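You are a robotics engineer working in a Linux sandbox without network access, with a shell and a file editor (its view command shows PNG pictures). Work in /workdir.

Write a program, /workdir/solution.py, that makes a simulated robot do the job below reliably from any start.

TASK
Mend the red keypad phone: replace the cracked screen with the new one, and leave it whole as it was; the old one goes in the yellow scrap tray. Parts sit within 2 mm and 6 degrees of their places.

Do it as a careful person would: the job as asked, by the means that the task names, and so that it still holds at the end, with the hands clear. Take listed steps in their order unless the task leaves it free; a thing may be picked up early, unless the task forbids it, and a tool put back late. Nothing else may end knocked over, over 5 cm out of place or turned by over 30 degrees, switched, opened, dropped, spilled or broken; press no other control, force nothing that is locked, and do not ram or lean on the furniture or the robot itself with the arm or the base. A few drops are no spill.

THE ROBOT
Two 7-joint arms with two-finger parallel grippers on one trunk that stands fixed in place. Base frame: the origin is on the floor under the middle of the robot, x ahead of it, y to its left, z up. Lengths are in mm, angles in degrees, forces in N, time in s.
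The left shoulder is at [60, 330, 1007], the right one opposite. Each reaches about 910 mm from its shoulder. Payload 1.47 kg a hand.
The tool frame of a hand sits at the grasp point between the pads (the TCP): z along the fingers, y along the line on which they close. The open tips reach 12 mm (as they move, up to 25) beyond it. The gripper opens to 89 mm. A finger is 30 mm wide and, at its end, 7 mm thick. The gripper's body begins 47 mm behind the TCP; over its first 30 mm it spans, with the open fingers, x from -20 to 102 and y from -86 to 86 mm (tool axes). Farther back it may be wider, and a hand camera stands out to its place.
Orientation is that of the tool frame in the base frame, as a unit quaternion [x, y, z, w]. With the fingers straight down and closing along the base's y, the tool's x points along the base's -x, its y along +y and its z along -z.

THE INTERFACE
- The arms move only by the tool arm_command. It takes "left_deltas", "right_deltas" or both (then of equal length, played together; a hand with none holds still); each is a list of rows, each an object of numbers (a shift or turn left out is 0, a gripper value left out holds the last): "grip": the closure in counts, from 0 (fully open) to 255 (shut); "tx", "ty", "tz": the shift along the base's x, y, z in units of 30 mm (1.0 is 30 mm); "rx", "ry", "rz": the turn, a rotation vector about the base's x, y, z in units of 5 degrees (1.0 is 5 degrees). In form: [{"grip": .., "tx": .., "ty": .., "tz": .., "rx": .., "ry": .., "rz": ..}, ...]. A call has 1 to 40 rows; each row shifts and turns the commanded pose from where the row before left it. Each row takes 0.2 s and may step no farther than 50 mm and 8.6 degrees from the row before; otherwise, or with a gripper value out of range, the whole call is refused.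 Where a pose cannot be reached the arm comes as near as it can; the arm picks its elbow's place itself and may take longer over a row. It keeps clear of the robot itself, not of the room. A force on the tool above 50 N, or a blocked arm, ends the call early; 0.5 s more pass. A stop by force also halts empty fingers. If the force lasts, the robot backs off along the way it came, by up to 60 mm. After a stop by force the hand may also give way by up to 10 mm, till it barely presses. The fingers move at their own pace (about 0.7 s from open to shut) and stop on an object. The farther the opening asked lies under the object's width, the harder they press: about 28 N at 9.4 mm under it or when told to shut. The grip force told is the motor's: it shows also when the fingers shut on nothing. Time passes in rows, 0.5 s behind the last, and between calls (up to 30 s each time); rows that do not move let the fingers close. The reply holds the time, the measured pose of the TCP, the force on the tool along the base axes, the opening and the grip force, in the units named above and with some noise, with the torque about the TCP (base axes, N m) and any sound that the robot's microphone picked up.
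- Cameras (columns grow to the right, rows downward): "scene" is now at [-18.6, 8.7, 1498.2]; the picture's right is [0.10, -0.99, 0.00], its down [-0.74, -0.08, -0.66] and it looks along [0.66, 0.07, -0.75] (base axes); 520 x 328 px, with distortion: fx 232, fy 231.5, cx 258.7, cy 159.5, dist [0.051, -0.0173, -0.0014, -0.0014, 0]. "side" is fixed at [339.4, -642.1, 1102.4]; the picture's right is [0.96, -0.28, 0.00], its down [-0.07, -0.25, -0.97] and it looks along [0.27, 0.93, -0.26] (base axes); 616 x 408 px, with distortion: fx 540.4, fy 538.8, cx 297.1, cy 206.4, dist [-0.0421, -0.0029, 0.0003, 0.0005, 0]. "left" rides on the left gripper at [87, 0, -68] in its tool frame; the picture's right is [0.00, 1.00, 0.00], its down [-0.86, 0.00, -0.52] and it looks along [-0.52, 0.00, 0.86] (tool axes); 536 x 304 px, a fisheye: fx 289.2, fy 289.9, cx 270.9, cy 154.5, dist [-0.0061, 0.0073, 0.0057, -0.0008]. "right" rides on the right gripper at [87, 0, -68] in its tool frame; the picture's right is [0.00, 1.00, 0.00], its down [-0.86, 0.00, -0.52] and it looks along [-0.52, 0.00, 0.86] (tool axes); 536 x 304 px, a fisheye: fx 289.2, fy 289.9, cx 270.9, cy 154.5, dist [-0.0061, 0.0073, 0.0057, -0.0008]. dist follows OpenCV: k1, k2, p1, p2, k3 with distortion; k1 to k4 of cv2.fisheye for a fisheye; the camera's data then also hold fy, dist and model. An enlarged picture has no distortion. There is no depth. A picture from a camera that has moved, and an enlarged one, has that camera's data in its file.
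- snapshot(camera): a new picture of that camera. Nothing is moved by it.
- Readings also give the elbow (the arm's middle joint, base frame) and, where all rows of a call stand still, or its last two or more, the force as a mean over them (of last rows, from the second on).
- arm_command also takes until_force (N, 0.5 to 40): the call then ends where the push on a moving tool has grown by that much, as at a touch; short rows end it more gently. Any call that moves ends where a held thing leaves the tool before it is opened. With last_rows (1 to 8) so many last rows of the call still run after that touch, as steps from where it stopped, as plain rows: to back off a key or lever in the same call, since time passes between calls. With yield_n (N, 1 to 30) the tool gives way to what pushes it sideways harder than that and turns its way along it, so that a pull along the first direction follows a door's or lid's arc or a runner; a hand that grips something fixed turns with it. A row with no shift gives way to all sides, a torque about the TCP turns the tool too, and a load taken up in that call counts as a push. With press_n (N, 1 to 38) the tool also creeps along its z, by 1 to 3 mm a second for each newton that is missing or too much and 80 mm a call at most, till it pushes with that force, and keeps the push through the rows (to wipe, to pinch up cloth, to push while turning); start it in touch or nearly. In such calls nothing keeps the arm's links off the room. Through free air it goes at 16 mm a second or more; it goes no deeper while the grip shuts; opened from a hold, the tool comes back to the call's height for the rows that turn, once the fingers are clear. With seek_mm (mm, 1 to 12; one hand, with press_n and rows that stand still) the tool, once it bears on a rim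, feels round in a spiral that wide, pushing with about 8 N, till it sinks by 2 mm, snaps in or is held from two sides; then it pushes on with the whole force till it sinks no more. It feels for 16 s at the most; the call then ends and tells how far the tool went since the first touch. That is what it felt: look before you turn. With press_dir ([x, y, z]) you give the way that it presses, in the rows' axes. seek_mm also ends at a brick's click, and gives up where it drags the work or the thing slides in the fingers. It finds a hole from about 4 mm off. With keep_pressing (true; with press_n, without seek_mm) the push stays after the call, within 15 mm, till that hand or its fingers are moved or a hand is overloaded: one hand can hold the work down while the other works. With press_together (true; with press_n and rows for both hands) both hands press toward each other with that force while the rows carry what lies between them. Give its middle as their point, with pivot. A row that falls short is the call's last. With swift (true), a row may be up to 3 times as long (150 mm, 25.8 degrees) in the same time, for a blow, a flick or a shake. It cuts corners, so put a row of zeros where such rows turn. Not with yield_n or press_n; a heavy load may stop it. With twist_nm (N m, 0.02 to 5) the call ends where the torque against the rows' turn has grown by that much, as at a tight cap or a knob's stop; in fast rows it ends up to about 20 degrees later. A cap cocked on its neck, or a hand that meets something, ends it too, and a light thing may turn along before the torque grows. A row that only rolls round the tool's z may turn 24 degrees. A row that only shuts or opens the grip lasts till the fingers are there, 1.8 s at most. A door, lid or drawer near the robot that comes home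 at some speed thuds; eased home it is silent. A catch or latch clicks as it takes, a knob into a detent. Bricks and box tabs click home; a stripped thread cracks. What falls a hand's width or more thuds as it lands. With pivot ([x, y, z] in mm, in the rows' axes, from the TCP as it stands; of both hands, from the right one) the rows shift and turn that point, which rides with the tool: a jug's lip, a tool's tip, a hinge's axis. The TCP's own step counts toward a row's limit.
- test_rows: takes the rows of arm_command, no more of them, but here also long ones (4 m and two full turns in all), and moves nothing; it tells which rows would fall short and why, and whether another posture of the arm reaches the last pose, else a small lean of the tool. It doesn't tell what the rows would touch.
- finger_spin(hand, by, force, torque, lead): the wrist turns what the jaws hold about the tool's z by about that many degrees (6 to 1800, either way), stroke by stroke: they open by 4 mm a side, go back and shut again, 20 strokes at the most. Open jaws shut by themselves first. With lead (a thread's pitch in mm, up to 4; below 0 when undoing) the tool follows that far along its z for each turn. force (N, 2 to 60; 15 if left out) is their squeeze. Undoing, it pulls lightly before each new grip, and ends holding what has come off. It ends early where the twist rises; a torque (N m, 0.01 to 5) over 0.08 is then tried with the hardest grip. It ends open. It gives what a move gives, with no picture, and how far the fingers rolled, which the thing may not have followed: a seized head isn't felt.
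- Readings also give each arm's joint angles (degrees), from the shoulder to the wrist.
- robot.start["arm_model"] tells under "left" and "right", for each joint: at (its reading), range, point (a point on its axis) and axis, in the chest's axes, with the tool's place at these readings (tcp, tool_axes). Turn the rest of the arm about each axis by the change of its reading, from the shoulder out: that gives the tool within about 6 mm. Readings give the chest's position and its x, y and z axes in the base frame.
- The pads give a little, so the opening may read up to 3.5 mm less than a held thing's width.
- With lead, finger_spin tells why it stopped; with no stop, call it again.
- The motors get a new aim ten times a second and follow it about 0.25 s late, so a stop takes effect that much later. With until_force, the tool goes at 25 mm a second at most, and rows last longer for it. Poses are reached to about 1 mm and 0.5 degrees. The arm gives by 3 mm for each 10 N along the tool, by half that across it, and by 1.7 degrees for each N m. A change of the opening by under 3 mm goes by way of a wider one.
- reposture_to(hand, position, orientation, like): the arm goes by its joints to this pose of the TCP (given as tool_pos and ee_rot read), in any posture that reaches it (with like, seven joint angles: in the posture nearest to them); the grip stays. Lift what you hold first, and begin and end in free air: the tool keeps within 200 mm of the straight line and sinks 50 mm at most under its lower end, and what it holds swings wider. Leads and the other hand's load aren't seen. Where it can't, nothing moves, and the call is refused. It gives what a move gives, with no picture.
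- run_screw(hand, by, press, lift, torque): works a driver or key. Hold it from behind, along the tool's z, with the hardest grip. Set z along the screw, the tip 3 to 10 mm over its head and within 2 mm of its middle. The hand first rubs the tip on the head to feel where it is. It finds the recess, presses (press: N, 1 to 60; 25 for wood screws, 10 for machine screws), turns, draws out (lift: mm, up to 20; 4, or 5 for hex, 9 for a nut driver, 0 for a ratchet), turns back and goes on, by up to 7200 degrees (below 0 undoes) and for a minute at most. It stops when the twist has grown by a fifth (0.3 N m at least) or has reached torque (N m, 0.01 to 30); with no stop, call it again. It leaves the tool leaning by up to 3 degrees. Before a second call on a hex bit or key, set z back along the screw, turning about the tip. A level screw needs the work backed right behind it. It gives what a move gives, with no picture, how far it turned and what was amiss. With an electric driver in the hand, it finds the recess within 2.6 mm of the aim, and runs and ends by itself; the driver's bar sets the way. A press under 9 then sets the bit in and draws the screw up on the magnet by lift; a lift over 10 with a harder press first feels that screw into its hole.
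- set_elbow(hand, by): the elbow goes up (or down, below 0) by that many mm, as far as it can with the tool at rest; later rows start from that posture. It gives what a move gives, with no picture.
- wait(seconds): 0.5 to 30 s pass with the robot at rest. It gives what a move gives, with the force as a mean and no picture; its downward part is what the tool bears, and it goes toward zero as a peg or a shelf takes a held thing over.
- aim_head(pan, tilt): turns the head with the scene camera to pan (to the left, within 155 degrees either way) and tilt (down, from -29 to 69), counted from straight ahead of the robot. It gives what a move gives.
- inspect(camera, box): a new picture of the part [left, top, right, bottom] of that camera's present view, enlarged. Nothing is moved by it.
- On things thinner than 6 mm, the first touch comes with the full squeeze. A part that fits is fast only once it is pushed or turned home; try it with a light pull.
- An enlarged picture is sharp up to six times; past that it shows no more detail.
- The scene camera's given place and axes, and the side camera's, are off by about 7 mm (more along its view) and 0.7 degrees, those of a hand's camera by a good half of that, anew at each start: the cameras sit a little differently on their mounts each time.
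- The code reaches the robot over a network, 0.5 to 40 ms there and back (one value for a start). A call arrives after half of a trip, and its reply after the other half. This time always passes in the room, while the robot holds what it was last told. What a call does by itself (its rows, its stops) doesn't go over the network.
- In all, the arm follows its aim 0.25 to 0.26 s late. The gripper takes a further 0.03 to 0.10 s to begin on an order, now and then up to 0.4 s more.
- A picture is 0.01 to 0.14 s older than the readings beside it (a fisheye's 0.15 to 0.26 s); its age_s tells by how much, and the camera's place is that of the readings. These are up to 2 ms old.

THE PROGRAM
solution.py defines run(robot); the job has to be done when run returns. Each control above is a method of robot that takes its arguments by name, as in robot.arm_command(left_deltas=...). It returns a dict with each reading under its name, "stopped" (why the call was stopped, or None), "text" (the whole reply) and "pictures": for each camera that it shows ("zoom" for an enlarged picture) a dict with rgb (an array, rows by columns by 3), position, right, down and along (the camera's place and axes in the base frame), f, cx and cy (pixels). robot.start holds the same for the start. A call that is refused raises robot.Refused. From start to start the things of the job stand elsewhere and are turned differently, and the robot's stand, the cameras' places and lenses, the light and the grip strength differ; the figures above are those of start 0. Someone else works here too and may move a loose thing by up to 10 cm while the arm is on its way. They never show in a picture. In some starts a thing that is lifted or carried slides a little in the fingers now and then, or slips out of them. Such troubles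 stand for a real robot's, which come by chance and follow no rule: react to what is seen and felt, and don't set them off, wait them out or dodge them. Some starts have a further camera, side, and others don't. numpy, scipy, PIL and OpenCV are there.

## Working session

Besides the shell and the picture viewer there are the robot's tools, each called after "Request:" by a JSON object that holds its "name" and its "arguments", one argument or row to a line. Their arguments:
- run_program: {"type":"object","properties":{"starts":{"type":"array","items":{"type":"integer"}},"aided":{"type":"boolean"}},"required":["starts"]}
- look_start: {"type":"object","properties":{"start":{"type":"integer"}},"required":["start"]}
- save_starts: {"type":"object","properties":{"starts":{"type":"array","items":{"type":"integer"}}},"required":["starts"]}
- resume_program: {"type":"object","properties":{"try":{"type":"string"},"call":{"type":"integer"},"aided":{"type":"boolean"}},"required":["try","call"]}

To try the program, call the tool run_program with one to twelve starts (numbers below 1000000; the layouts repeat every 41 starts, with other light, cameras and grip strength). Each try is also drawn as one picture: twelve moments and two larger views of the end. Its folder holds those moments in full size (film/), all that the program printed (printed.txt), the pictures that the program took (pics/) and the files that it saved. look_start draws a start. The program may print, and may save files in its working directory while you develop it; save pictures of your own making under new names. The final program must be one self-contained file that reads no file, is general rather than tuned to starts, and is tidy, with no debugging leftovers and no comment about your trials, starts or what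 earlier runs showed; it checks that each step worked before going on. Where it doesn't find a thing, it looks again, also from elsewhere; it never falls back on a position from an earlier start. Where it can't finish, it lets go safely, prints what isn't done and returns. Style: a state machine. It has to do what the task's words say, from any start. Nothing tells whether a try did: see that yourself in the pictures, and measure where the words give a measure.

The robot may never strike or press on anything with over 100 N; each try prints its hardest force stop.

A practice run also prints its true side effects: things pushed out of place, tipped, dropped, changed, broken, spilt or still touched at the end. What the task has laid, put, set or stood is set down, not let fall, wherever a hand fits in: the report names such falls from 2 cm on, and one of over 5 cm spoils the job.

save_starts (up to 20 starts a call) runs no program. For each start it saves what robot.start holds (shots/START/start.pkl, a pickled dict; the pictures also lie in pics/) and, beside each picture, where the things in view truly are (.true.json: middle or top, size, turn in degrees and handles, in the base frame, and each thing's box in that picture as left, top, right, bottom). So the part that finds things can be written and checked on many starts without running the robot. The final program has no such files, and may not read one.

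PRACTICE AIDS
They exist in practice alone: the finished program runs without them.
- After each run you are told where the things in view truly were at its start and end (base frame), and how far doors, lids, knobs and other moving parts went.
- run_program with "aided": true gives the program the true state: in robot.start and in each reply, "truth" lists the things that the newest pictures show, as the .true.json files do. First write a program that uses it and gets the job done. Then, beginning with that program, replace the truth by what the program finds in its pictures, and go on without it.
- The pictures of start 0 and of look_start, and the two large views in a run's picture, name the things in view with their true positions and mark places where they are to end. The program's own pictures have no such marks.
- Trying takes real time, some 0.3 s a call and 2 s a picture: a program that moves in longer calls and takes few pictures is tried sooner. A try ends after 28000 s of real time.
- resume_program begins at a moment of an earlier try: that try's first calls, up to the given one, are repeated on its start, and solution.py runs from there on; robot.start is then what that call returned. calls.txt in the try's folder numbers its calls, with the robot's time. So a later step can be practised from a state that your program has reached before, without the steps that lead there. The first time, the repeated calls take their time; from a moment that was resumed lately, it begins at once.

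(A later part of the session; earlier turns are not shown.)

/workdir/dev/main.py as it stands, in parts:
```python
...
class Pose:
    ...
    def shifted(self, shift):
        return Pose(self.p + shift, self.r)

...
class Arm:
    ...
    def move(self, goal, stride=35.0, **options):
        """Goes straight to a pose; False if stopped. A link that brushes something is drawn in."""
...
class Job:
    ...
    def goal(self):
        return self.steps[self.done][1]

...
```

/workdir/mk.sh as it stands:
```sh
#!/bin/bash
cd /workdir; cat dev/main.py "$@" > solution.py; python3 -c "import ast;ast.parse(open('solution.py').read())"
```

```bash
cd /workdir; sed -n 420,820p dev/main.py
```

```text
    red, green, blue = np.moveaxis(np.log(image.clip(5)), 2, 0)
    return np.clip((green - blue - 2 * np.abs(red - green - 0.16) - 0.2) / 0.3, 0, 1)


def find_tray(view, around, search, least_share):
    """The pose of the tray near a level pose on the bench, or None if too little of it shows."""
    res = 0.5
    margin, side = int(search * res), int(TRAY[0] * res)
    square = np.pad(np.ones((side, side), np.float32), 6, constant_values=-1) / side ** 2
    hits = []
    for yaw in range(0, 90, 6):
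        plane = around.step(z=TRAY_RIM, rz=yaw)
        seen = yellowness(view.flatten(plane, np.add(square.shape, 2 * margin), res))
        _, share, _, (j, i) = cv2.minMaxLoc(cv2.matchTemplate(seen, square, cv2.TM_CCORR))
        hits.append((share, plane.step((i - margin) / res, (j - margin) / res, -TRAY_RIM)))
    share, pose = max(hits, key=lambda hit: hit[0])
    return pose if share > least_share else None


def camera_pose(picture):
    axes = np.array([picture["right"], picture["down"], picture["along"]], float).T
    return Pose(picture["position"], Rotation.from_matrix(axes))


# ------------------------------------------------------------------------------------ arm

class Arm:
    """One arm with its gripper and its camera."""

    UPPER_ARM, FOREARM, HAND, WRIST_OFFSET = 297.7, 351.2, 246.8, 76.0

    def __init__(self, robot, side):
        self.robot, self.side = robot, side
        self.model = robot.start["arm_model"][side]
        self.chest = Pose(robot.start["chest position"],
                          Rotation.from_matrix(np.transpose(robot.start["chest axes"])))
        self.shoulder = self.chest.apply(self.model["point"][0])
        self.note(robot.start)
        self.aim = self.pose
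        self.optics = robot.start["pictures"][side]
        self.drawn_mount = self.mount = self.pose.inv() * camera_pose(self.optics)

    def note(self, reply):
        side = self.side
        self.pose = Pose(reply[side + "_tool_pos"], Rotation.from_quat(reply[side + "_ee_rot"]))
        self.width, self.squeeze = reply[side + "_width"], reply[side + "_gripper_force"]
        self.joints = reply[side + "_joint angles"]
        self.stopped, self.text = reply["stopped"], reply["text"]
        if "leant on" in self.text:
            print(f"the {side} arm has brushed something")

    def rows(self, start, goal, stride):
        """Equal rows between two poses; a wide turn goes the way that the wrist allows."""
        if abs(goal.yaw - start.yaw) > 150:
            middle = Pose((start.p + goal.p) / 2, hand_down((start.yaw + goal.yaw) / 2))
            return self.rows(start, middle, stride) + self.rows(middle, goal, stride)
        shift, twist = goal.p - start.p, np.degrees((goal.r * start.r.inv()).as_rotvec())
        count = max(1, int(np.ceil(max(np.linalg.norm(shift) / stride, np.linalg.norm(twist) / 8))))
        row = zip(("tx", "ty", "tz", "rx", "ry", "rz"), np.r_[shift / 30, twist / 5] / count)
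        return [{key: float(value) for key, value in row}] * count

    def play(self, rows, **options):
        """Runs rows; False if they were cut short."""
        for first in range(0, len(rows), 40):
            self.note(self.robot.arm_command(**{self.side + "_deltas": rows[first:first + 40]},
                                             **options))
            if self.stopped or "out of reach" in self.text:
                self.aim = self.pose
                return False
        return True

    def move(self, goal, stride=35.0, **options):
        """Goes straight to a pose; False if stopped. A link that brushes something is drawn in."""
        for _ in range(2):
            rows = self.rows(self.aim, goal, stride)
            self.aim = goal
            arrived = self.play(rows, **options)
            if "leant on" not in self.text:
                return arrived
            self.take_posture(self.pose.raised(40))
        raise GiveUp("something is in the arm's way")

    def rise(self, distance, stride=10.0, **options):
        return self.move(self.aim.raised(distance), stride, **options)

    def feel(self, goal, force=TOUCH, stride=1.0):
        """Goes on till the push has grown by the force twice in one place; True if it has."""
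        for attempt in range(8):
            before = self.pose
            if self.move(goal, stride, until_force=force):
                return False
            if attempt and before.offset(self.pose)[2] < 0.7:
                break
        return True

    def feel_down(self, distance, force=TOUCH, stride=1.0):
        return self.feel(self.aim.raised(-distance), force, stride)

    def align(self, goal):
        """Moves to a nearby pose and takes out what the joints' friction leaves."""
        self.move(goal, 4.0)
        for _ in range(5):
            shift, twist = goal.p - self.pose.p, (goal.r * self.pose.r.inv()).as_rotvec()
            if np.all(np.abs([*shift, np.degrees(np.linalg.norm(twist))]) < (0.35, 0.35, 1, 0.35)):
                return
            nudge = Pose(goal.p + 0.6 * shift, Rotation.from_rotvec(0.6 * twist) * goal.r)
            if not self.play(self.rows(goal, nudge, 4.0)):
                return

    def can_reach(self, goal):
        reply = self.robot.test_rows(**{self.side + "_deltas": self.rows(self.aim, goal, 1000.0)})
        return "short" not in reply["text"]

    def set_opening(self, opening):
        self.play([{"grip": int(round(255 * (1 - opening / 89)))}])

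    def is_empty(self):
        return self.squeeze < 2

    def holds(self, width):
        return abs(self.width - width) < 3.5 and self.squeeze > 4

    def tool_at(self, joints):
        """Where these joint angles put the tool."""
        model, pose = self.model, self.chest
        for angle, at, point, axis in zip(joints, model["at"], model["point"], model["axis"]):
            r = turn(*np.multiply(axis, angle - at))
            pose = pose * Pose(point - r.apply(point), r)
        return pose * Pose(model["tcp"], Rotation.from_matrix(np.transpose(model["tool_axes"])))

    @staticmethod
    def elbow_stray(joints):
        """How far the third joint is from the angle that keeps the elbow in."""
        return joints[2] + np.clip(10 + 1.5 * joints[1], 0, 22)

    def joints_for(self, goal):
        """Joint angles for a pose, with the elbow drawn in, away from what stands at the side."""
        x, y, _ = goal.p - self.shoulder
        bearing = np.degrees(np.arctan2(-y, x))
        return least_squares(lambda q: np.append(goal.offset(self.tool_at(q)), self.elbow_stray(q)),
                             [bearing + 20, 30, -22, 100, 12, 50, bearing + goal.yaw]).x

    def take_posture(self, goal):
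        self.note(self.robot.reposture_to(
            hand=self.side, position=goal.p.tolist(), orientation=goal.r.as_quat().tolist(),
            like=self.joints_for(goal).tolist()))
        self.aim = self.pose

    def cramped_at(self, goal):
        """Whether the elbow gets behind the shoulder there, where rows let it swing out."""
        return self.joints_for(goal)[1] < 2

    def glide(self, goal):
        """Goes level to a pose; False if stopped. The last stretch to a cramped one is gone by
        the joints, which draws the elbow in while the tool keeps close to its line."""
        if self.cramped_at(goal.raised(50)):
            back = self.aim.p - goal.p
            if not self.move(goal.shifted(back * 40 / max(40, np.linalg.norm(back))), 20.0):
                return False
            self.take_posture(goal)
        return self.move(goal, 20.0)

    def strain(self, goal):
        """Zero if the pose is well in reach and keeps the elbow ahead of the shoulder."""
        x, y, up = goal.apply([0, 0, -self.HAND]) - self.shoulder
        out = np.hypot(x, y) - self.WRIST_OFFSET
        span = np.hypot(out, up)
        cosine = (self.UPPER_ARM ** 2 + span ** 2 - self.FOREARM ** 2) / (2 * self.UPPER_ARM * span)
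        elevation = np.degrees(np.arctan2(up, out) + np.arccos(np.clip(cosine, -1, 1)))
        return max(0, span - (self.UPPER_ARM + self.FOREARM - 20), elevation - 76)

    def facing(self, point, distance, yaw=0.0, lean=0.0):
        """A hand pose that shows a point well clear of the fingers, from that distance.

        It is tipped forward or back as far as it takes to ease the strain.
        """
        slant = np.radians(22)
        ahead = self.mount.p + distance * np.array([-np.sin(slant), 0, np.cos(slant)])
        turns = [turn(y=tip) * hand_down(yaw, lean) for tip in sorted(range(-30, 23, 2), key=abs)]
        return min((Pose(point - r.apply(ahead), r) for r in turns), key=self.strain)

    def picture(self, points):
        """A view of these points, taken once the hand has come to rest."""
        self.note(self.robot.wait(seconds=0.5))
        local = (self.pose * self.mount).inv().apply(points)
        radius = np.hypot(local[:, 0], local[:, 1]).clip(1e-6)
        scale = self.optics["f"] * np.arctan2(radius, local[:, 2]) / radius
        pixels = local[:, :2] * scale[:, None] + (self.optics["cx"], self.optics["cy"])
        size = np.array(self.optics["rgb"].shape[1::-1])
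        low = np.clip(pixels.min(axis=0), 0, size - 60)
        high = np.clip(pixels.max(axis=0), low + 60, size)
        reply = self.robot.inspect(camera=self.side, box=[int(v) for v in (*low, *high)])
        picture = reply["pictures"]["zoom"]
        hand = Pose(self.pose.p, camera_pose(picture).r * self.drawn_mount.r.inv())
        return View(picture, hand * self.mount, hand)


# ------------------------------------------------------------------------------------ job

class Job:
    """The state machine. Each state is a method that returns the next one."""

    AREA, AREA_MIDDLE = (350, 560), (-95, 10)   # the bench around the phone, in the phone's frame
    SURVEY_SHIFTS = ((0, 0), (-30, -120), (-30, 80), (60, 0))

    def __init__(self, robot):
        self.robot = robot
        self.arm = Arm(robot, "left")
        self.phone, self.tray = phone_model(), Thing("scrap tray", TRAY, TRAY_RIM)
        layers, old, new = layer_models(), screen_model("cracked screen"), new_screen_model()
        self.parts = [*layers, old, new]
        self.scrapping = old, "tray"
        self.steps = ([(part, "bench") for part in layers] + [self.scrapping]
                      + [(part, "phone") for part in (new, *reversed(layers))])
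        self.done = 0
        self.tries = Counter()
        self.failures = []                  # (grip, or None for a drag; where the part lay)
        self.overview = self.taken = None   # the last view of the work area, and its clutter
        self.views = []                     # the last views of the part in work
        self.grip = self.held = None        # how it is held, and its pose in the tool's frame
        self.hold_known = False             # whether the camera has confirmed that pose
        self.doubt_last_step = False

    def run(self):
        state = self.find_phone
        try:
            while state:
                state = state()
        except (GiveUp, self.robot.Refused) as reason:
            self.give_up(reason)

    @property
    def part(self):
        return self.steps[self.done][0]

    @property
    def goal(self):
        return self.steps[self.done][1]

    @property
    def bench(self):
        return self.phone.pose.p[2]

    @property
    def seat(self):
        return self.phone.pose.step(*self.part.seat)

    # ----- states: getting ready

    def find_phone(self):
        """Clears the right arm away and looks for the phone with the head."""
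        idle = Arm(self.robot, "right")
        idle.move(Pose((380, -330, 1100), idle.pose.r))
        guesses = [Pose((650, 200, BENCH_GUESS), turn(z=yaw)) for yaw in range(-90, 90, 10)]
        height, width = self.robot.start["pictures"]["scene"]["rgb"].shape[:2]
        box = [width // 4, height // 6, 3 * width // 4, 5 * height // 6]
        for pan, hand_y in ((16, None), (16, 340), (0, 340), (32, -20)):
            if hand_y is not None:
                self.arm.take_posture(Pose((500, hand_y, 1120), hand_down()))
            self.robot.aim_head(pan=pan, tilt=47)
            picture = self.robot.inspect(camera="scene", box=box)["pictures"]["zoom"]
            view = View(picture, camera_pose(picture))
            score, pose = scan(view, self.phone, guesses, 400, 0.4)[0]
            if score > 0.55:
                self.phone.pose = pose
                return self.measure_phone
        raise GiveUp("the phone is not to be seen")

    def measure_phone(self):
        """Looks at the phone from several sides, which also calibrates the hand camera."""
        arm, phone = self.arm, self.phone
        arm.take_posture(arm.facing(phone.pose.p, 340, lean=10))
        for _ in range(3):
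            self.travel(arm.facing(phone.pose.raised(phone.face_z).p, 280, lean=10))
            view = arm.picture(outline(phone.pose, (240, 200), phone.face_z))
            guesses = [phone.pose.step(rz=yaw) for yaw in range(-12, 13, 3)]
            phone.pose = scan(view, phone, guesses, 60)[0][1]
            views = []
            for aside, yaw, lean in ((0, 60, 8), (0, 0, -12), (0, -90, 15), (0, -45, 0),
                                     (-60, 0, 16), (60, 0, 16)):
                self.travel(arm.facing(phone.pose.p + (0, aside, 30), 200, yaw, lean))
                views.append(arm.picture(outline(phone.pose, (130, 110), 30)))
            found = calibrate(phone, views, arm.drawn_mount)
            if found:
                arm.mount, phone.pose = found
                print(f"phone found at {np.round(phone.pose.p, 1)}")
                self.survey()
                return self.look
            phone.pose = phone.pose.step(rz=180)
        raise GiveUp("the phone could not be measured")

    # ----- states: one step

    def look(self):
        """Finds the step's part, and either ticks the step off or goes to grasp the part."""
        part = self.part
        if not part.marks:
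            return self.learn
        if part.pose is None or not self.locate(part.pose):
            return self.search
        return self.judge

    def learn(self):
        """Learns the look of the part that has just been laid bare."""
        part = self.part
        part.pose = self.seat
        for lean in (10, 18, 2):
            self.views = [self.view_part(part.pose, 0, -8), *self.view_pair(part.pose, lean)][::-1]
            learn_look(part, part.pose, self.views)
            if len(part.marks) >= 4:
                return self.judge
        raise GiveUp(f"the {part.name} does not show in the phone")

    def search(self):
        """Looks over the whole work area for the part, if need be from other places too."""
        part = self.part
        for shift in self.SURVEY_SHIFTS:
            self.survey(*shift)
            middle = self.phone.pose.step(*self.AREA_MIDDLE)
            guesses = [middle.step(z=z, rz=yaw) for z, yaw in product((2, 25), range(0, 360, 10))]
            tried = []
            for _, pose in scan(self.overview, part, guesses, 330, 0.6):
                apart = [np.abs(pose.offset(other)[[0, 1, 5]]) > (25, 25, 45) for other in tried]
                if len(tried) < 3 and self.in_area(pose) and all(map(any, apart)):
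                    tried.append(pose)
                    if self.locate(pose):
                        return self.judge
        raise GiveUp(f"the {part.name} is not to be seen")

    def judge(self):
        """Goes on to the next step if the part lies where this one wants it."""
        if self.has_arrived():
            print(f"{self.part.name}: {'on' if self.goal == 'bench' else 'in'} the {self.goal}")
            self.failures = []
            self.done += 1
            return self.look if self.done < len(self.steps) else self.finish
        if self.part.seated:
            print(f"{self.part.name}: does not sit right")
        self.tries[self.done] += 1
        if self.tries[self.done] > MOST_TRIES:
            raise GiveUp(f"the {self.part.name} could not be brought to the {self.goal}")
        in_phone = np.all(np.abs(self.on_bench(self.part.pose)) < np.divide(PHONE, 2))
        return self.drag if len(self.failed_here()) % 3 == 2 and not in_phone else self.grasp

    def grasp(self):
        """Closes the fingers on the part, after a last look from just above it and at it."""
        arm, part = self.arm, self.part
        grip = self.choose_grip()
        arm.set_opening(grip.opening)
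        self.travel(part.pose.step(z=part.size[2] + 25) * grip.tool)
        view = self.part_picture(part.pose)
        pose = (fit(part, part.pose, [*self.views, view], 5)
                or fit(part, part.pose, [view], 4, (1,) * 6))
        if pose is None:
            return self.miss(grip, "not seen where it was")
        part.pose = pose
        near = pose.step(z=part.size[2] + 3) * grip.tool
        touched = arm.feel(near, TOUCH + 1, 4.0)
        if not touched:
            arm.align(near)
            touched = self.descend(pose, grip)
        close_up = fit(part, pose, [self.part_picture(pose)], 4, (1,) * 6)
        if close_up is None or np.abs(pose.offset(close_up)[:2]).max() > 2.5:
            return self.miss(grip, "not seen between the fingers")
        if not touched:
            self.descend(close_up, grip)
        if grip.tip[2] + self.depth_left(close_up, grip) > 0.7 * part.size[2]:
            return self.miss(grip, "no room for the fingers")
        arm.set_opening(grip.width - SQUEEZE)
        if not arm.holds(grip.width):
            arm.set_opening(grip.opening)
            return self.miss(grip, "the fingers found no hold")
        self.grip, self.held = grip, grip.tool.inv()
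        return self.lift

    def drag(self):
        """Draws a part that the fingers cannot get around into the open, with their shut tips."""
        arm, part = self.arm, self.part
        top, yaw = part.pose.apply([0, 0, part.size[2]]), (part.pose.yaw + 90) % 180 - 90
        tool = Pose(top, hand_down(yaw)).raised(tip_reach(0))
        ways = [shift for shift in self.ways_out() if arm.can_reach(tool.shifted(shift))]
        earlier = self.failed_here().count(None)
        self.failures.append((None, part.pose.p))
        if len(ways) <= earlier or not arm.can_reach(tool):
            return self.grasp
        print(f"{part.name}: dragging it into the open")
        arm.set_opening(0)
        self.travel(tool.raised(25))
        if arm.feel_down(25 + top[2] - self.bench, stride=2.0):
            arm.move(arm.aim.shifted(ways[earlier]), 3.0, press_n=DRAG_PUSH, yield_n=2 * DRAG_PUSH)
            arm.aim = arm.pose
            part.pose = part.pose.shifted(arm.pose.p - tool.p)
        arm.rise(30)
        arm.set_opening(part.grips[0].opening)
        return self.look

    def lift(self):
        """Draws the part straight up, which also opens a snap fit, and turns it level."""
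        arm = self.arm
        self.part.seated = False
        self.failures = []
```

```bash
cd /workdir; sed -n 820,1213p dev/main.py; cat dev/dbg.py
```

```text
        self.failures = []
        self.paint(self.taken, self.part.pose, np.add(self.part.size, 24), 0)
        arm.rise(max(12, self.carry_height() - self.lowest_point()), 2.5)
        if not self.check_hold():
            return self.recover
        if self.goal == "tray":
            return self.scrap
        if self.goal == "phone" and self.grip is self.part.grips[0]:
            return self.insert
        return self.set_down

    def set_down(self):
        """Lays the part on a free spot of the bench."""
        for _ in range(3):
            spot = self.free_spot()
            if not self.carry(spot):
                return self.recover
            if self.lower_to(self.bench):
                break
            self.paint(self.taken, spot, self.part.size, 1)
        return self.release

    def scrap(self):
        """Lays the part in the tray, which it keeps in sight on the way."""
        arm, tray = self.arm, self.tray
        if tray.pose is None:
            return self.set_down
        for _ in range(4):
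            if not self.carry(self.tray_spot()):
                return self.recover
            before = tray.pose
            view = arm.picture(outline(before, (260, 260), TRAY_RIM))
            tray.pose = find_tray(view, before, 110, 0.3)
            if tray.pose is None:
                break
            unmoved = np.abs(before.offset(tray.pose)[:2]).max() < 8
            if unmoved and self.lower_to(self.bench + TRAY_FLOOR):
                return self.release
        tray.pose = None
        return self.set_down

    def insert(self):
        """Sets the part into its seat by what the camera shows of it in the fingers."""
        arm, part, seat = self.arm, self.part, self.seat
        if not self.carry(seat):
            return self.recover
        for _ in range(4):
            if not self.held_well():
                print(f"{part.name}: sits askew in the fingers")
                break
            goal = seat * self.held.inv()
            arm.align(goal.raised(part.lead))
            arm.feel_down(arm.pose.p[2] - goal.p[2] + 5, SLIDE_IN if part.snaps else TOUCH)
            if not self.check_hold():
                return self.recover
            if part.snaps:
                part.seated = self.near_seat(part.pose, 3.0) and self.snap_home()
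            else:
                part.seated = self.near_seat(part.pose, 1.3 + self.extra_depth())
            if part.seated:
                return self.release
            print(f"{part.name}: did not go home")
            arm.rise(max(6, seat.p[2] + part.lead + 3 - self.lowest_point()), 2.5)
            if not self.check_hold():
                return self.recover
        else:
            self.doubt_last_step = self.steps[self.done - 1][1] == "phone"
        return self.set_down

    def release(self):
        """Opens the fingers. If the part would not go home, the one under it is seated anew."""
        arm = self.arm
        self.part.pose = arm.pose * self.held
        arm.set_opening(self.grip.opening)
        self.grip = self.held = None
        arm.rise(12, 3.0)
        if self.doubt_last_step:
            self.doubt_last_step = False
            self.done -= 1
            self.part.seated = False
        return self.look

    def recover(self):
        """The part has left the fingers: it will lie somewhere under them."""
        print(f"{self.part.name}: slipped out of the fingers")
        self.part.pose = (self.arm.pose * self.held).level().at_height(self.bench)
        self.arm.set_opening(self.grip.opening)
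        self.grip = self.held = None
        self.arm.rise(20, 5.0)
        return self.look

    def finish(self):
        """Makes sure that the old screen still lies in the tray, then takes the hand away."""
        if self.steps[-1] != self.scrapping:
            self.steps.append(self.scrapping)
            return self.look
        self.withdraw()
        print("the phone is mended")

    def give_up(self, reason):
        """Lets go safely and tells what is left to do."""
        print(f"giving up: {reason}")
        for part, goal in self.steps[self.done:]:
            print(f"not done: {part.name} to the {goal}")
        try:
            if self.grip:
                self.arm.feel_down(self.lowest_point() - self.bench + 5, stride=2.0)
                self.release()
            self.withdraw()
        except (GiveUp, self.robot.Refused) as obstacle:
            print(f"the hand could not be withdrawn: {obstacle}")

    # ----- looking

    def on_bench(self, pose):
        """A pose's x and y in the phone's frame."""
        return self.phone.pose.inv().apply(pose.p)[:2]

    def in_area(self, pose):
        return np.all(np.abs(self.on_bench(pose) - self.AREA_MIDDLE) < np.divide(self.AREA, 2))

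    def survey(self, x=0, y=0):
        """Takes a view of the whole work area; notes the free bench and the tray."""
        arm = self.arm
        middle = self.phone.pose.step(*self.AREA_MIDDLE)
        self.travel(arm.facing(middle.step(x, y).p, 470, lean=16))
        self.overview = arm.picture(outline(middle, self.AREA))
        self.taken = clutter(self.overview.flatten(middle, self.AREA, 1.0))
        self.tray.pose = find_tray(self.overview, middle, 330, 0.45)

    def part_picture(self, pose, margin=16):
        return self.arm.picture(outline(pose, np.add(self.part.size[:2], margin), self.part.face_z))

    def view_part(self, pose, aside, lean, margin=16):
        middle = pose.apply([0, 0, self.part.face_z])
        self.travel(self.arm.facing(middle + (0, aside, 0), 180, lean=lean))
        return self.part_picture(pose, margin)

    def side_steps(self, pose):
        """Two sideways shifts for a pair of views, kept toward the phone's line."""
        inward = np.clip(0.4 * (self.phone.pose.p[1] - pose.p[1]), -38, 38)
        return sorted((inward - 38, inward + 38), key=abs)

    def view_pair(self, pose, lean):
        return [self.view_part(pose, aside, lean) for aside in self.side_steps(pose)[::-1]]

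    def locate(self, rough):
        """Measures the part's pose from two views, if it lies near the rough one."""
        part, pose = self.part, rough
        for margin in (40, 110, 40):
            first, second = self.side_steps(pose)
            view = self.view_part(pose, first, 10, margin)
            found = fit(part, pose, [view], 6, (8,) * 6) or discover(part, pose, view)
            if found and np.linalg.norm(found.p - pose.p) < 15:
                self.views = [view, self.view_part(found, second, 10, 30)]
                found = fit(part, found, self.views, 10)
                if found:
                    part.pose = found
                    return True
            if not found and margin > 40:
                break
            pose = found or pose
        return False

    def near_seat(self, pose, over, beside=1.8):
        """Whether no corner of the part is farther than that over or beside its place."""
        size = self.part.size
        errors = np.abs(outline(pose, size) - outline(self.seat, size))
        return errors[:, :2].max() < beside and errors[:, 2].max() < over

    def has_arrived(self):
        part = self.part
        if self.goal == "phone":
            return part.seated and self.near_seat(part.pose, 3.0 if part.snaps else 2.0, 2.2)
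        corners = outline(part.pose, part.size)
        if self.goal == "bench":
            local = np.abs(self.phone.pose.inv().apply(corners))
            beside = (local[:, :2].min(axis=0) > np.divide(FIXTURE, 2) + 12).any()
            return beside and corners[:, 2].max() < self.bench + 4
        for shift in self.SURVEY_SHIFTS:
            self.survey(*shift)
            if self.tray.pose is not None:
                local = np.abs(self.tray.pose.inv().apply(corners)).max(axis=0)
                return np.all(local < (TRAY_INSIDE / 2 + 4, TRAY_INSIDE / 2 + 4, TRAY_RIM))
        raise GiveUp("the scrap tray is not to be seen")

    # ----- handling

    def travel(self, goal):
        """Moves the empty hand, over everything that lies on the bench."""
        arm = self.arm
        safe = self.bench + 85
        if arm.aim.p[2] < safe - 1:
            arm.move(arm.aim.at_height(safe), 15.0)
        over = goal.at_height(max(goal.p[2], safe))
        if abs(arm.elbow_stray(arm.joints)) > 22 or arm.cramped_at(over):
            arm.rise(max(0, safe + 25 - arm.aim.p[2]), 25.0)
            arm.take_posture(goal.at_height(max(goal.p[2], safe + 25)))
        arm.move(over)
        if goal.p[2] < safe:
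            arm.move(goal, 10.0)

    def withdraw(self):
        arm = self.arm
        arm.rise(40)
        if self.phone.pose is not None:
            self.travel(arm.facing(self.phone.pose.p, 400, lean=10))

    def miss(self, grip, reason):
        """Notes a failed grasp and backs off; gives the next state."""
        print(f"{self.part.name}: {reason}")
        self.failures.append((grip, self.part.pose.p))
        self.arm.rise(30)
        return self.look

    def failed_here(self):
        return [way for way, place in self.failures if np.linalg.norm(place - self.part.pose.p) < 8]

    def choose_grip(self):
        """The first grip that suits how the part lies and has failed least."""
        part = self.part

        def cost(choice):
            rank, grip = choice
            tool = part.pose * grip.tool
            slope, upright = np.abs(tool.r.as_matrix()[2, 1:])
            lowest = outline(tool.step(z=tip_reach(grip.width)), (30, grip.width))[:, 2].min()
            return (0.05 * rank + 0.6 * self.failed_here().count(grip) + (slope > 0.2)
                    + 5 * max(0, 0.85 - upright) + 3 * (abs(tool.yaw) > 135)
                    + 3 * (lowest < self.bench - 1))

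        grips = list(part.grips)
        grips += [replace(grip, lean=lean) for grip in grips for lean in (-20, 20)]
        grips += [replace(grip, reversed=True) for grip in grips]
        for _, grip in sorted(enumerate(grips), key=cost):
            if self.arm.can_reach(part.pose * grip.tool):
                return grip
        raise GiveUp(f"the {part.name} lies out of reach")

    def depth_left(self, pose, grip):
        """How far the hand still has to go down beside a part that has this pose."""
        return pose.inv().apply(self.arm.pose.p)[2] - grip.tool.p[2]

    def descend(self, pose, grip):
        """Sinks the open fingers to the grip's depth; True if they touch something first."""
        arm = self.arm
        for _ in range(4):
            depth = self.depth_left(pose, grip)
            if depth < 0.5:
                break
            if arm.feel(arm.aim.shifted(pose.r.apply([0, 0, -depth]))):
                return True
        return False

    def lowest_point(self):
        return outline(self.arm.pose * self.held, self.part.size)[:, 2].min()

    def carry_height(self):
        """Low, but over the tray's rim and over all that is in the phone or in the way."""
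        tops = [outline(part.pose, part.size, part.size[2])[:, 2].max()
                for part in self.parts if part is not self.part and part.pose is not None]
        tops += [self.bench + part.seat[2] + part.size[2]
                 for part in self.parts[self.parts.index(self.part) + 1:]]
        return max(self.bench + TRAY_RIM + 1, *tops) + CLEARANCE

    def check_hold(self):
        """Measures how the part sits in the fingers now; False if it is gone."""
        arm, part = self.arm, self.part
        if arm.is_empty():
            return False
        view = self.part_picture(arm.pose * self.held, 24)
        if arm.is_empty():
            return False
        axes = np.abs(self.held.r.as_matrix().T)
        slack = np.r_[axes @ (10, 0.3, 10), axes @ (0.3, 10, 0.3)]
        pose = fit(part, view.hand * self.held, [view], 6, slack)
        if pose is None:
            pivot = view.hand.step(z=tip_reach(self.grip.width) - 3)
            guesses = [pivot.step(z=dz, ry=angle) * pivot.inv() * view.hand * self.held
                       for dz, angle in product(range(-3, 13, 3), range(-36, 37, 6))]
            pose = fit(part, scan(view, part, guesses, 20, 1.5)[0][1], [view], 4, slack)
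        self.hold_known = pose is not None
        if self.hold_known:
            self.held = view.hand.inv() * pose
        part.pose = view.hand * self.held
        return True

    def extra_depth(self):
        """By how much the fingers reach deeper than meant, and so land before the part does."""
        return max(0, self.grip.tool.p[2] - self.held.inv().p[2])

    def held_well(self):
        """Whether the hold is firm and the fingers will clear the phone with the part seated."""
        error = np.abs(self.grip.tool.offset(self.held.inv()))
        return (self.hold_known and self.arm.holds(self.grip.width)
                and error[4] < 4 and error[0] < (6 if self.part.snaps else 2.5))

    def carry(self, place):
        """Brings the part over a place, level; False if it is lost on the way."""
        arm, over = self.arm, place.at_height(self.carry_height())
        for _ in range(3):
            if self.lowest_point() < over.p[2] - 3:
                arm.rise(over.p[2] - self.lowest_point())
            yaw = (over * self.held.inv()).yaw
            arrived = arm.glide(over.step(rz=np.clip(yaw, -130, 130) - yaw) * self.held.inv())
            if not self.check_hold():
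                return False
            if arrived:
                break
        return True

    def lower_to(self, z):
        """Lowers the part until it rests; False if that is well over the height z."""
        arm = self.arm
        arm.move((arm.aim * self.held).level() * self.held.inv(), 5.0)
        if not arm.feel_down(max(1, self.lowest_point() - z - 5), TOUCH + 1, 4.0):
            arm.feel_down(self.lowest_point() - z + 5)
        return self.lowest_point() - z < 3 or not self.hold_known

    def snap_home(self):
        """Presses the part home and tries it with a light pull."""
        arm = self.arm
        arm.feel_down(12, SNAP_PUSH)
        held_back = not arm.rise(4.5, 0.3, until_force=SNAP_PULL) and "pop" not in arm.text
        if held_back:
            arm.feel_down(6, SNAP_PUSH / 2, 0.5)
        return held_back and arm.holds(self.grip.width)

    def paint(self, chart, pose, size, value):
        """Gives a rectangle this value in a chart of the work area."""
        middle = self.phone.pose.step(*self.AREA_MIDDLE)
        corners = middle.inv().apply(outline(pose, size))[:, :2] + np.divide(self.AREA, 2)
        cv2.fillConvexPoly(chart, np.round(corners[:, ::-1]).astype(np.int32), value)

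    def obstacles(self):
        """A chart of the work area with 1 on the fixture, the tray, the parts and all clutter."""
        chart = self.taken.copy()
        self.paint(chart, self.phone.pose, FIXTURE, 1)
        for other in (self.tray, *self.parts):
            if other is not self.part and other.pose is not None:
                self.paint(chart, other.pose, other.size, 1)
        return chart

    def ways_out(self):
        """Shifts along the bench for the part, those that lead past the fewest things first."""
        part, chart = self.part, self.obstacles()
        self.paint(chart, part.pose, part.size, 0)
        self.paint(chart, self.phone.pose, FIXTURE, 0.3)
        self.paint(chart, self.phone.pose, np.add(PHONE, 20), 1)

        def cost(shift):
            swept = np.zeros_like(chart)
            self.paint(swept, part.pose.shifted(shift), np.add(part.size, 40), 0.1)
            for share in (0.25, 0.5, 0.75, 1):
                self.paint(swept, part.pose.shifted(share * shift), part.size, 1)
            return np.sum(swept * chart) + 0.1 * shift[0]

        shifts = [turn(z=yaw).apply((50, 0, 0)) for yaw in range(0, 360, 45)]
        return sorted((shift for shift in shifts
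                       if self.on_bench(part.pose.shifted(shift))[0] > -200), key=cost)

    def free_spot(self):
        """A bare spot with room for the part and the fingers, near the phone but not the tray.

        Parts that come out later get the nearer spots, so that none is carried over another.
        """
        taken, promised = self.obstacles(), np.zeros_like(self.taken)
        x, y = np.indices(taken.shape) + np.reshape(
            np.subtract(self.AREA_MIDDLE, np.divide(self.AREA, 2)), (2, 1, 1))
        later = [part for part, goal in self.steps[self.done + 1:] if goal == "bench"]
        for part in (*reversed(later), self.part):
            length, width = part.size[:2]
            room = int(width + 48), int(length + 36)
            cost = cv2.boxFilter(4 * taken + 0.1 * promised, -1, room, normalize=False,
                                 borderType=cv2.BORDER_REPLICATE)
            cost += np.hypot(x, y) + 1.5 * np.clip(60 - y, 0, None)
            cost[(x > -15) | (x < -240 + length / 2) | (np.abs(y) > 210)] = np.inf
            best = np.unravel_index(np.argmin(cost), cost.shape)
            spot = self.phone.pose.step(x[best], y[best])
            self.paint(promised, spot, (length + 8, width + 8), 1)
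        return spot

    def tray_spot(self):
        """A place over the tray's middle, with the hand turned as little as its reach allows."""
        middle = Pose(self.tray.pose.p, self.phone.pose.r)
        for inward, yaw, tilt in ((0, 0, 0), (8, 25, 0), (12, 50, 0), (12, 50, 8), (14, 50, 16)):
            spot = middle.step(-inward, inward / 2).step(ry=-tilt).step(rz=yaw)
            if self.arm.can_reach(spot.at_height(self.carry_height()) * self.held.inv()):
                return spot
        raise GiveUp("the scrap tray is out of reach")


def run(robot):
    Job(robot).run()


# ======== debugging wrapper (not part of the program)
import pickle, time, sys
np.set_printoptions(precision=2, suppress=True, linewidth=200)
_REC = []
import builtins
_LOG = open('log.txt', 'w')
def print(*a):
    builtins.print(*a, file=_LOG); _LOG.flush()
    if not str(a[0]).startswith((' ', '==')) and not str(a[0]).endswith(('on the bench', 'in the phone', 'in the tray')): builtins.print(*a)
def _ps(p): return 'None' if p is None else '%s r%s' % (p.p, np.degrees(p.r.as_rotvec()))
_fit = fit
def fit(thing, guess, views, search, slack=(20,)*6):
    p = _fit(thing, guess, views, search, slack)
    print('    fit', sys._getframe(1).f_code.co_name, len(views), [v.n for v in views], _ps(p), '' if p is None else 'd %s' % guess.offset(p))
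    return p
_scan = scan
def scan(view, thing, guesses, search, res=1.0):
    r = _scan(view, thing, guesses, search, res)
    if len(guesses) > 1 and sys._getframe(1).f_code.co_name != 'climb': print('    scan', sys._getframe(1).f_code.co_name, thing.name, '%.2f' % r[0][0], _ps(r[0][1]))
    return r
_learn = learn_look
def learn_look(part, pose, views):
    _learn(part, pose, views); print('    learnt', part.name, len(part.marks), np.array([m.point[2] for m in part.marks]).round(1))
_cal = calibrate
def calibrate(phone, views, mount):
    r = _cal(phone, views, mount); print('    cal', r and (mount.offset(r[0]), _ps(r[1]))); return r
_pic = Arm.picture
def _picture(self, pts):
    v = _pic(self, pts); v.n = len(_REC)
    _REC.append(dict(rgb=v.blurred[0].astype(np.uint8), lens=v.lens, hp=v.hand.p, hq=v.hand.r.as_quat(), mp=self.mount.p, mq=self.mount.r.as_quat(), who=sys._getframe(1).f_code.co_name))
    return v
Arm.picture = _picture
_note = Arm.note
_ST = dict(ey=-1e9, t=0, truth={})
def _n(self, r):
    _note(self, r); _ST['t'] = r.get('time_s', 0)
    for t in r.get('truth') or []:
        if isinstance(t, dict) and 'centre' in t: _ST['truth'][t['name']] = t
    if self.side == 'left' and _ST['t'] > 4: _ST['ey'] = max(_ST['ey'], r['left_elbow'][1]); _ST['j'] = r['left_joint angles']
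    ex = [l[:170] for l in r['text'].split('\n') if not l.startswith(('left_', 'right_', 'time_s', 'chest', 'head', 'left joints allow', 'hardest press', 'stops so far', 'right joints allow', 'arm_model')) and l.strip()]
    hp = [l for l in r['text'].split('\n') if l.startswith(('hardest press', 'stops so far'))]
    if hp != _ST.get('hp', []) and hp: _ST['hp'] = hp; print('PRESS t=%.1f' % _ST['t'], hp, self.pose.p, r[self.side + '_elbow'])
    ex = [('touch' if 'changed by as much' in l else l) for l in ex]
    if ex and _ST['t'] > 0: print('      ! t=%.1f' % _ST['t'], self.pose.p, 'F', r[self.side + '_contact_force'], 'w', self.width, ex)
Arm.note = _n
_cr = Arm.can_reach
def _can(self, goal):
    t = self.robot.test_rows(left_deltas=self.rows(self.aim, goal, 1000.0))['text']; r = _cr(self, goal)
    if not r or not _ST.get('cr'): print('    can_reach', r, t[:300])
    _ST['cr'] = 1; return r
Arm.can_reach = _can
_al = Arm.align
def _align(self, goal):
    _al(self, goal); print('    aligned', goal.offset(self.pose))
Arm.align = _align
_tp = Arm.take_posture
def _take(self, goal):
    j = self.joints; _tp(self, goal); h = sys._getframe(1).f_code.co_name == 'glide'; print('    posture' + ' HELD' * h, j, '->', self.joints, goal.offset(self.pose) if h else '')
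Arm.take_posture = _take
_fd = Arm.feel_down
def _feel(self, distance, force=TOUCH, stride=1.0):
    z = self.pose.p[2]; r = _fd(self, distance, force, stride); print('    feel %.1f F%.1f went %.1f' % (distance, force, z - self.pose.p[2]), r); return r
Arm.feel_down = _feel
_so = Arm.set_opening
def _open(self, o):
    _so(self, o)
    if self.squeeze > 1 or abs(self.width - o) > 2 or sys._getframe(1).f_code.co_name == 'grasp' and o < self.width + 2 and _ST.get('o', 0) - o > 12: print('    opening %.0f -> w %.1f gf %.1f' % (o, self.width, self.squeeze), self.pose.p)
    _ST['o'] = o
Arm.set_opening = _open
_ch = Job.check_hold
def _check(self):
    r = _ch(self)
    if not r: print('LOST t=%.1f w %.1f gf %.1f' % (_ST['t'], self.arm.width, self.arm.squeeze), self.arm.stopped, self.arm.pose.p)
    if r: print('    hold', self.grip.tool.offset(self.held.inv()), 'w', self.arm.width, 'gf', self.arm.squeeze, 'seat', self.seat.offset(self.part.pose) if self.goal == 'phone' else '')
    return r
Job.check_hold = _check
def _wrap(name):
    f = getattr(Job, name)
    def g(self):
        print('== %s t=%.0f elbow_y<=%.0f' % (name, _ST['t'], _ST['ey']), _ST.get('j', '')); _ST['ey'] = -1e9
        if name == 'judge': print('    pose', _ps(self.part.pose), 'seat', self.seat.offset(self.part.pose) if self.goal == 'phone' else '')
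        if name in ('judge', 'search'):
            for k, t in _ST['truth'].items():
                if k.endswith(self.part.name): print('    truth', k, t['centre'], t.get('yaw'), t.get('tilt'))
        return f(self)
    setattr(Job, name, g)
for _s in 'find_phone measure_phone look learn search judge grasp lift set_down scrap insert release recover finish drag'.split():
    if hasattr(Job, _s): _wrap(_s)
_run = run
def run(robot):
    _ins = robot.inspect
    def ins(**k):
        r = _ins(**k)
        for t in r.get('truth') or []:
            if isinstance(t, dict) and 'centre' in t: _ST['truth'][t['name']] = t
        return r
    try: robot.inspect = ins
    except Exception as e: print('no wrap', e)
    t0 = time.time()
    try: _run(robot)
    finally: pickle.dump(_REC, open('rec.pkl', 'wb')); print('END', _ST['t'], len(_REC), 'real', round(time.time() - t0), 'cpu', round(time.process_time()))
```

```bash
cd /workdir; python3 - <<'E'
s=open('dev/main.py').read()
old="""            back = self.aim.p - goal.p
            if not self.move(goal.shifted(back * 40 / max(40, np.linalg.norm(back))), 20.0):
"""
new="""            if not self.move(goal.shifted(0.3 * (self.aim.p - goal.p)), 20.0):
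"""
assert old in s
open('dev/main.py','w').write(s.replace(old,new))
E
awk 'length>100' dev/main.py; ./mk.sh dev/dbg.py
```

```text
(no output)
```

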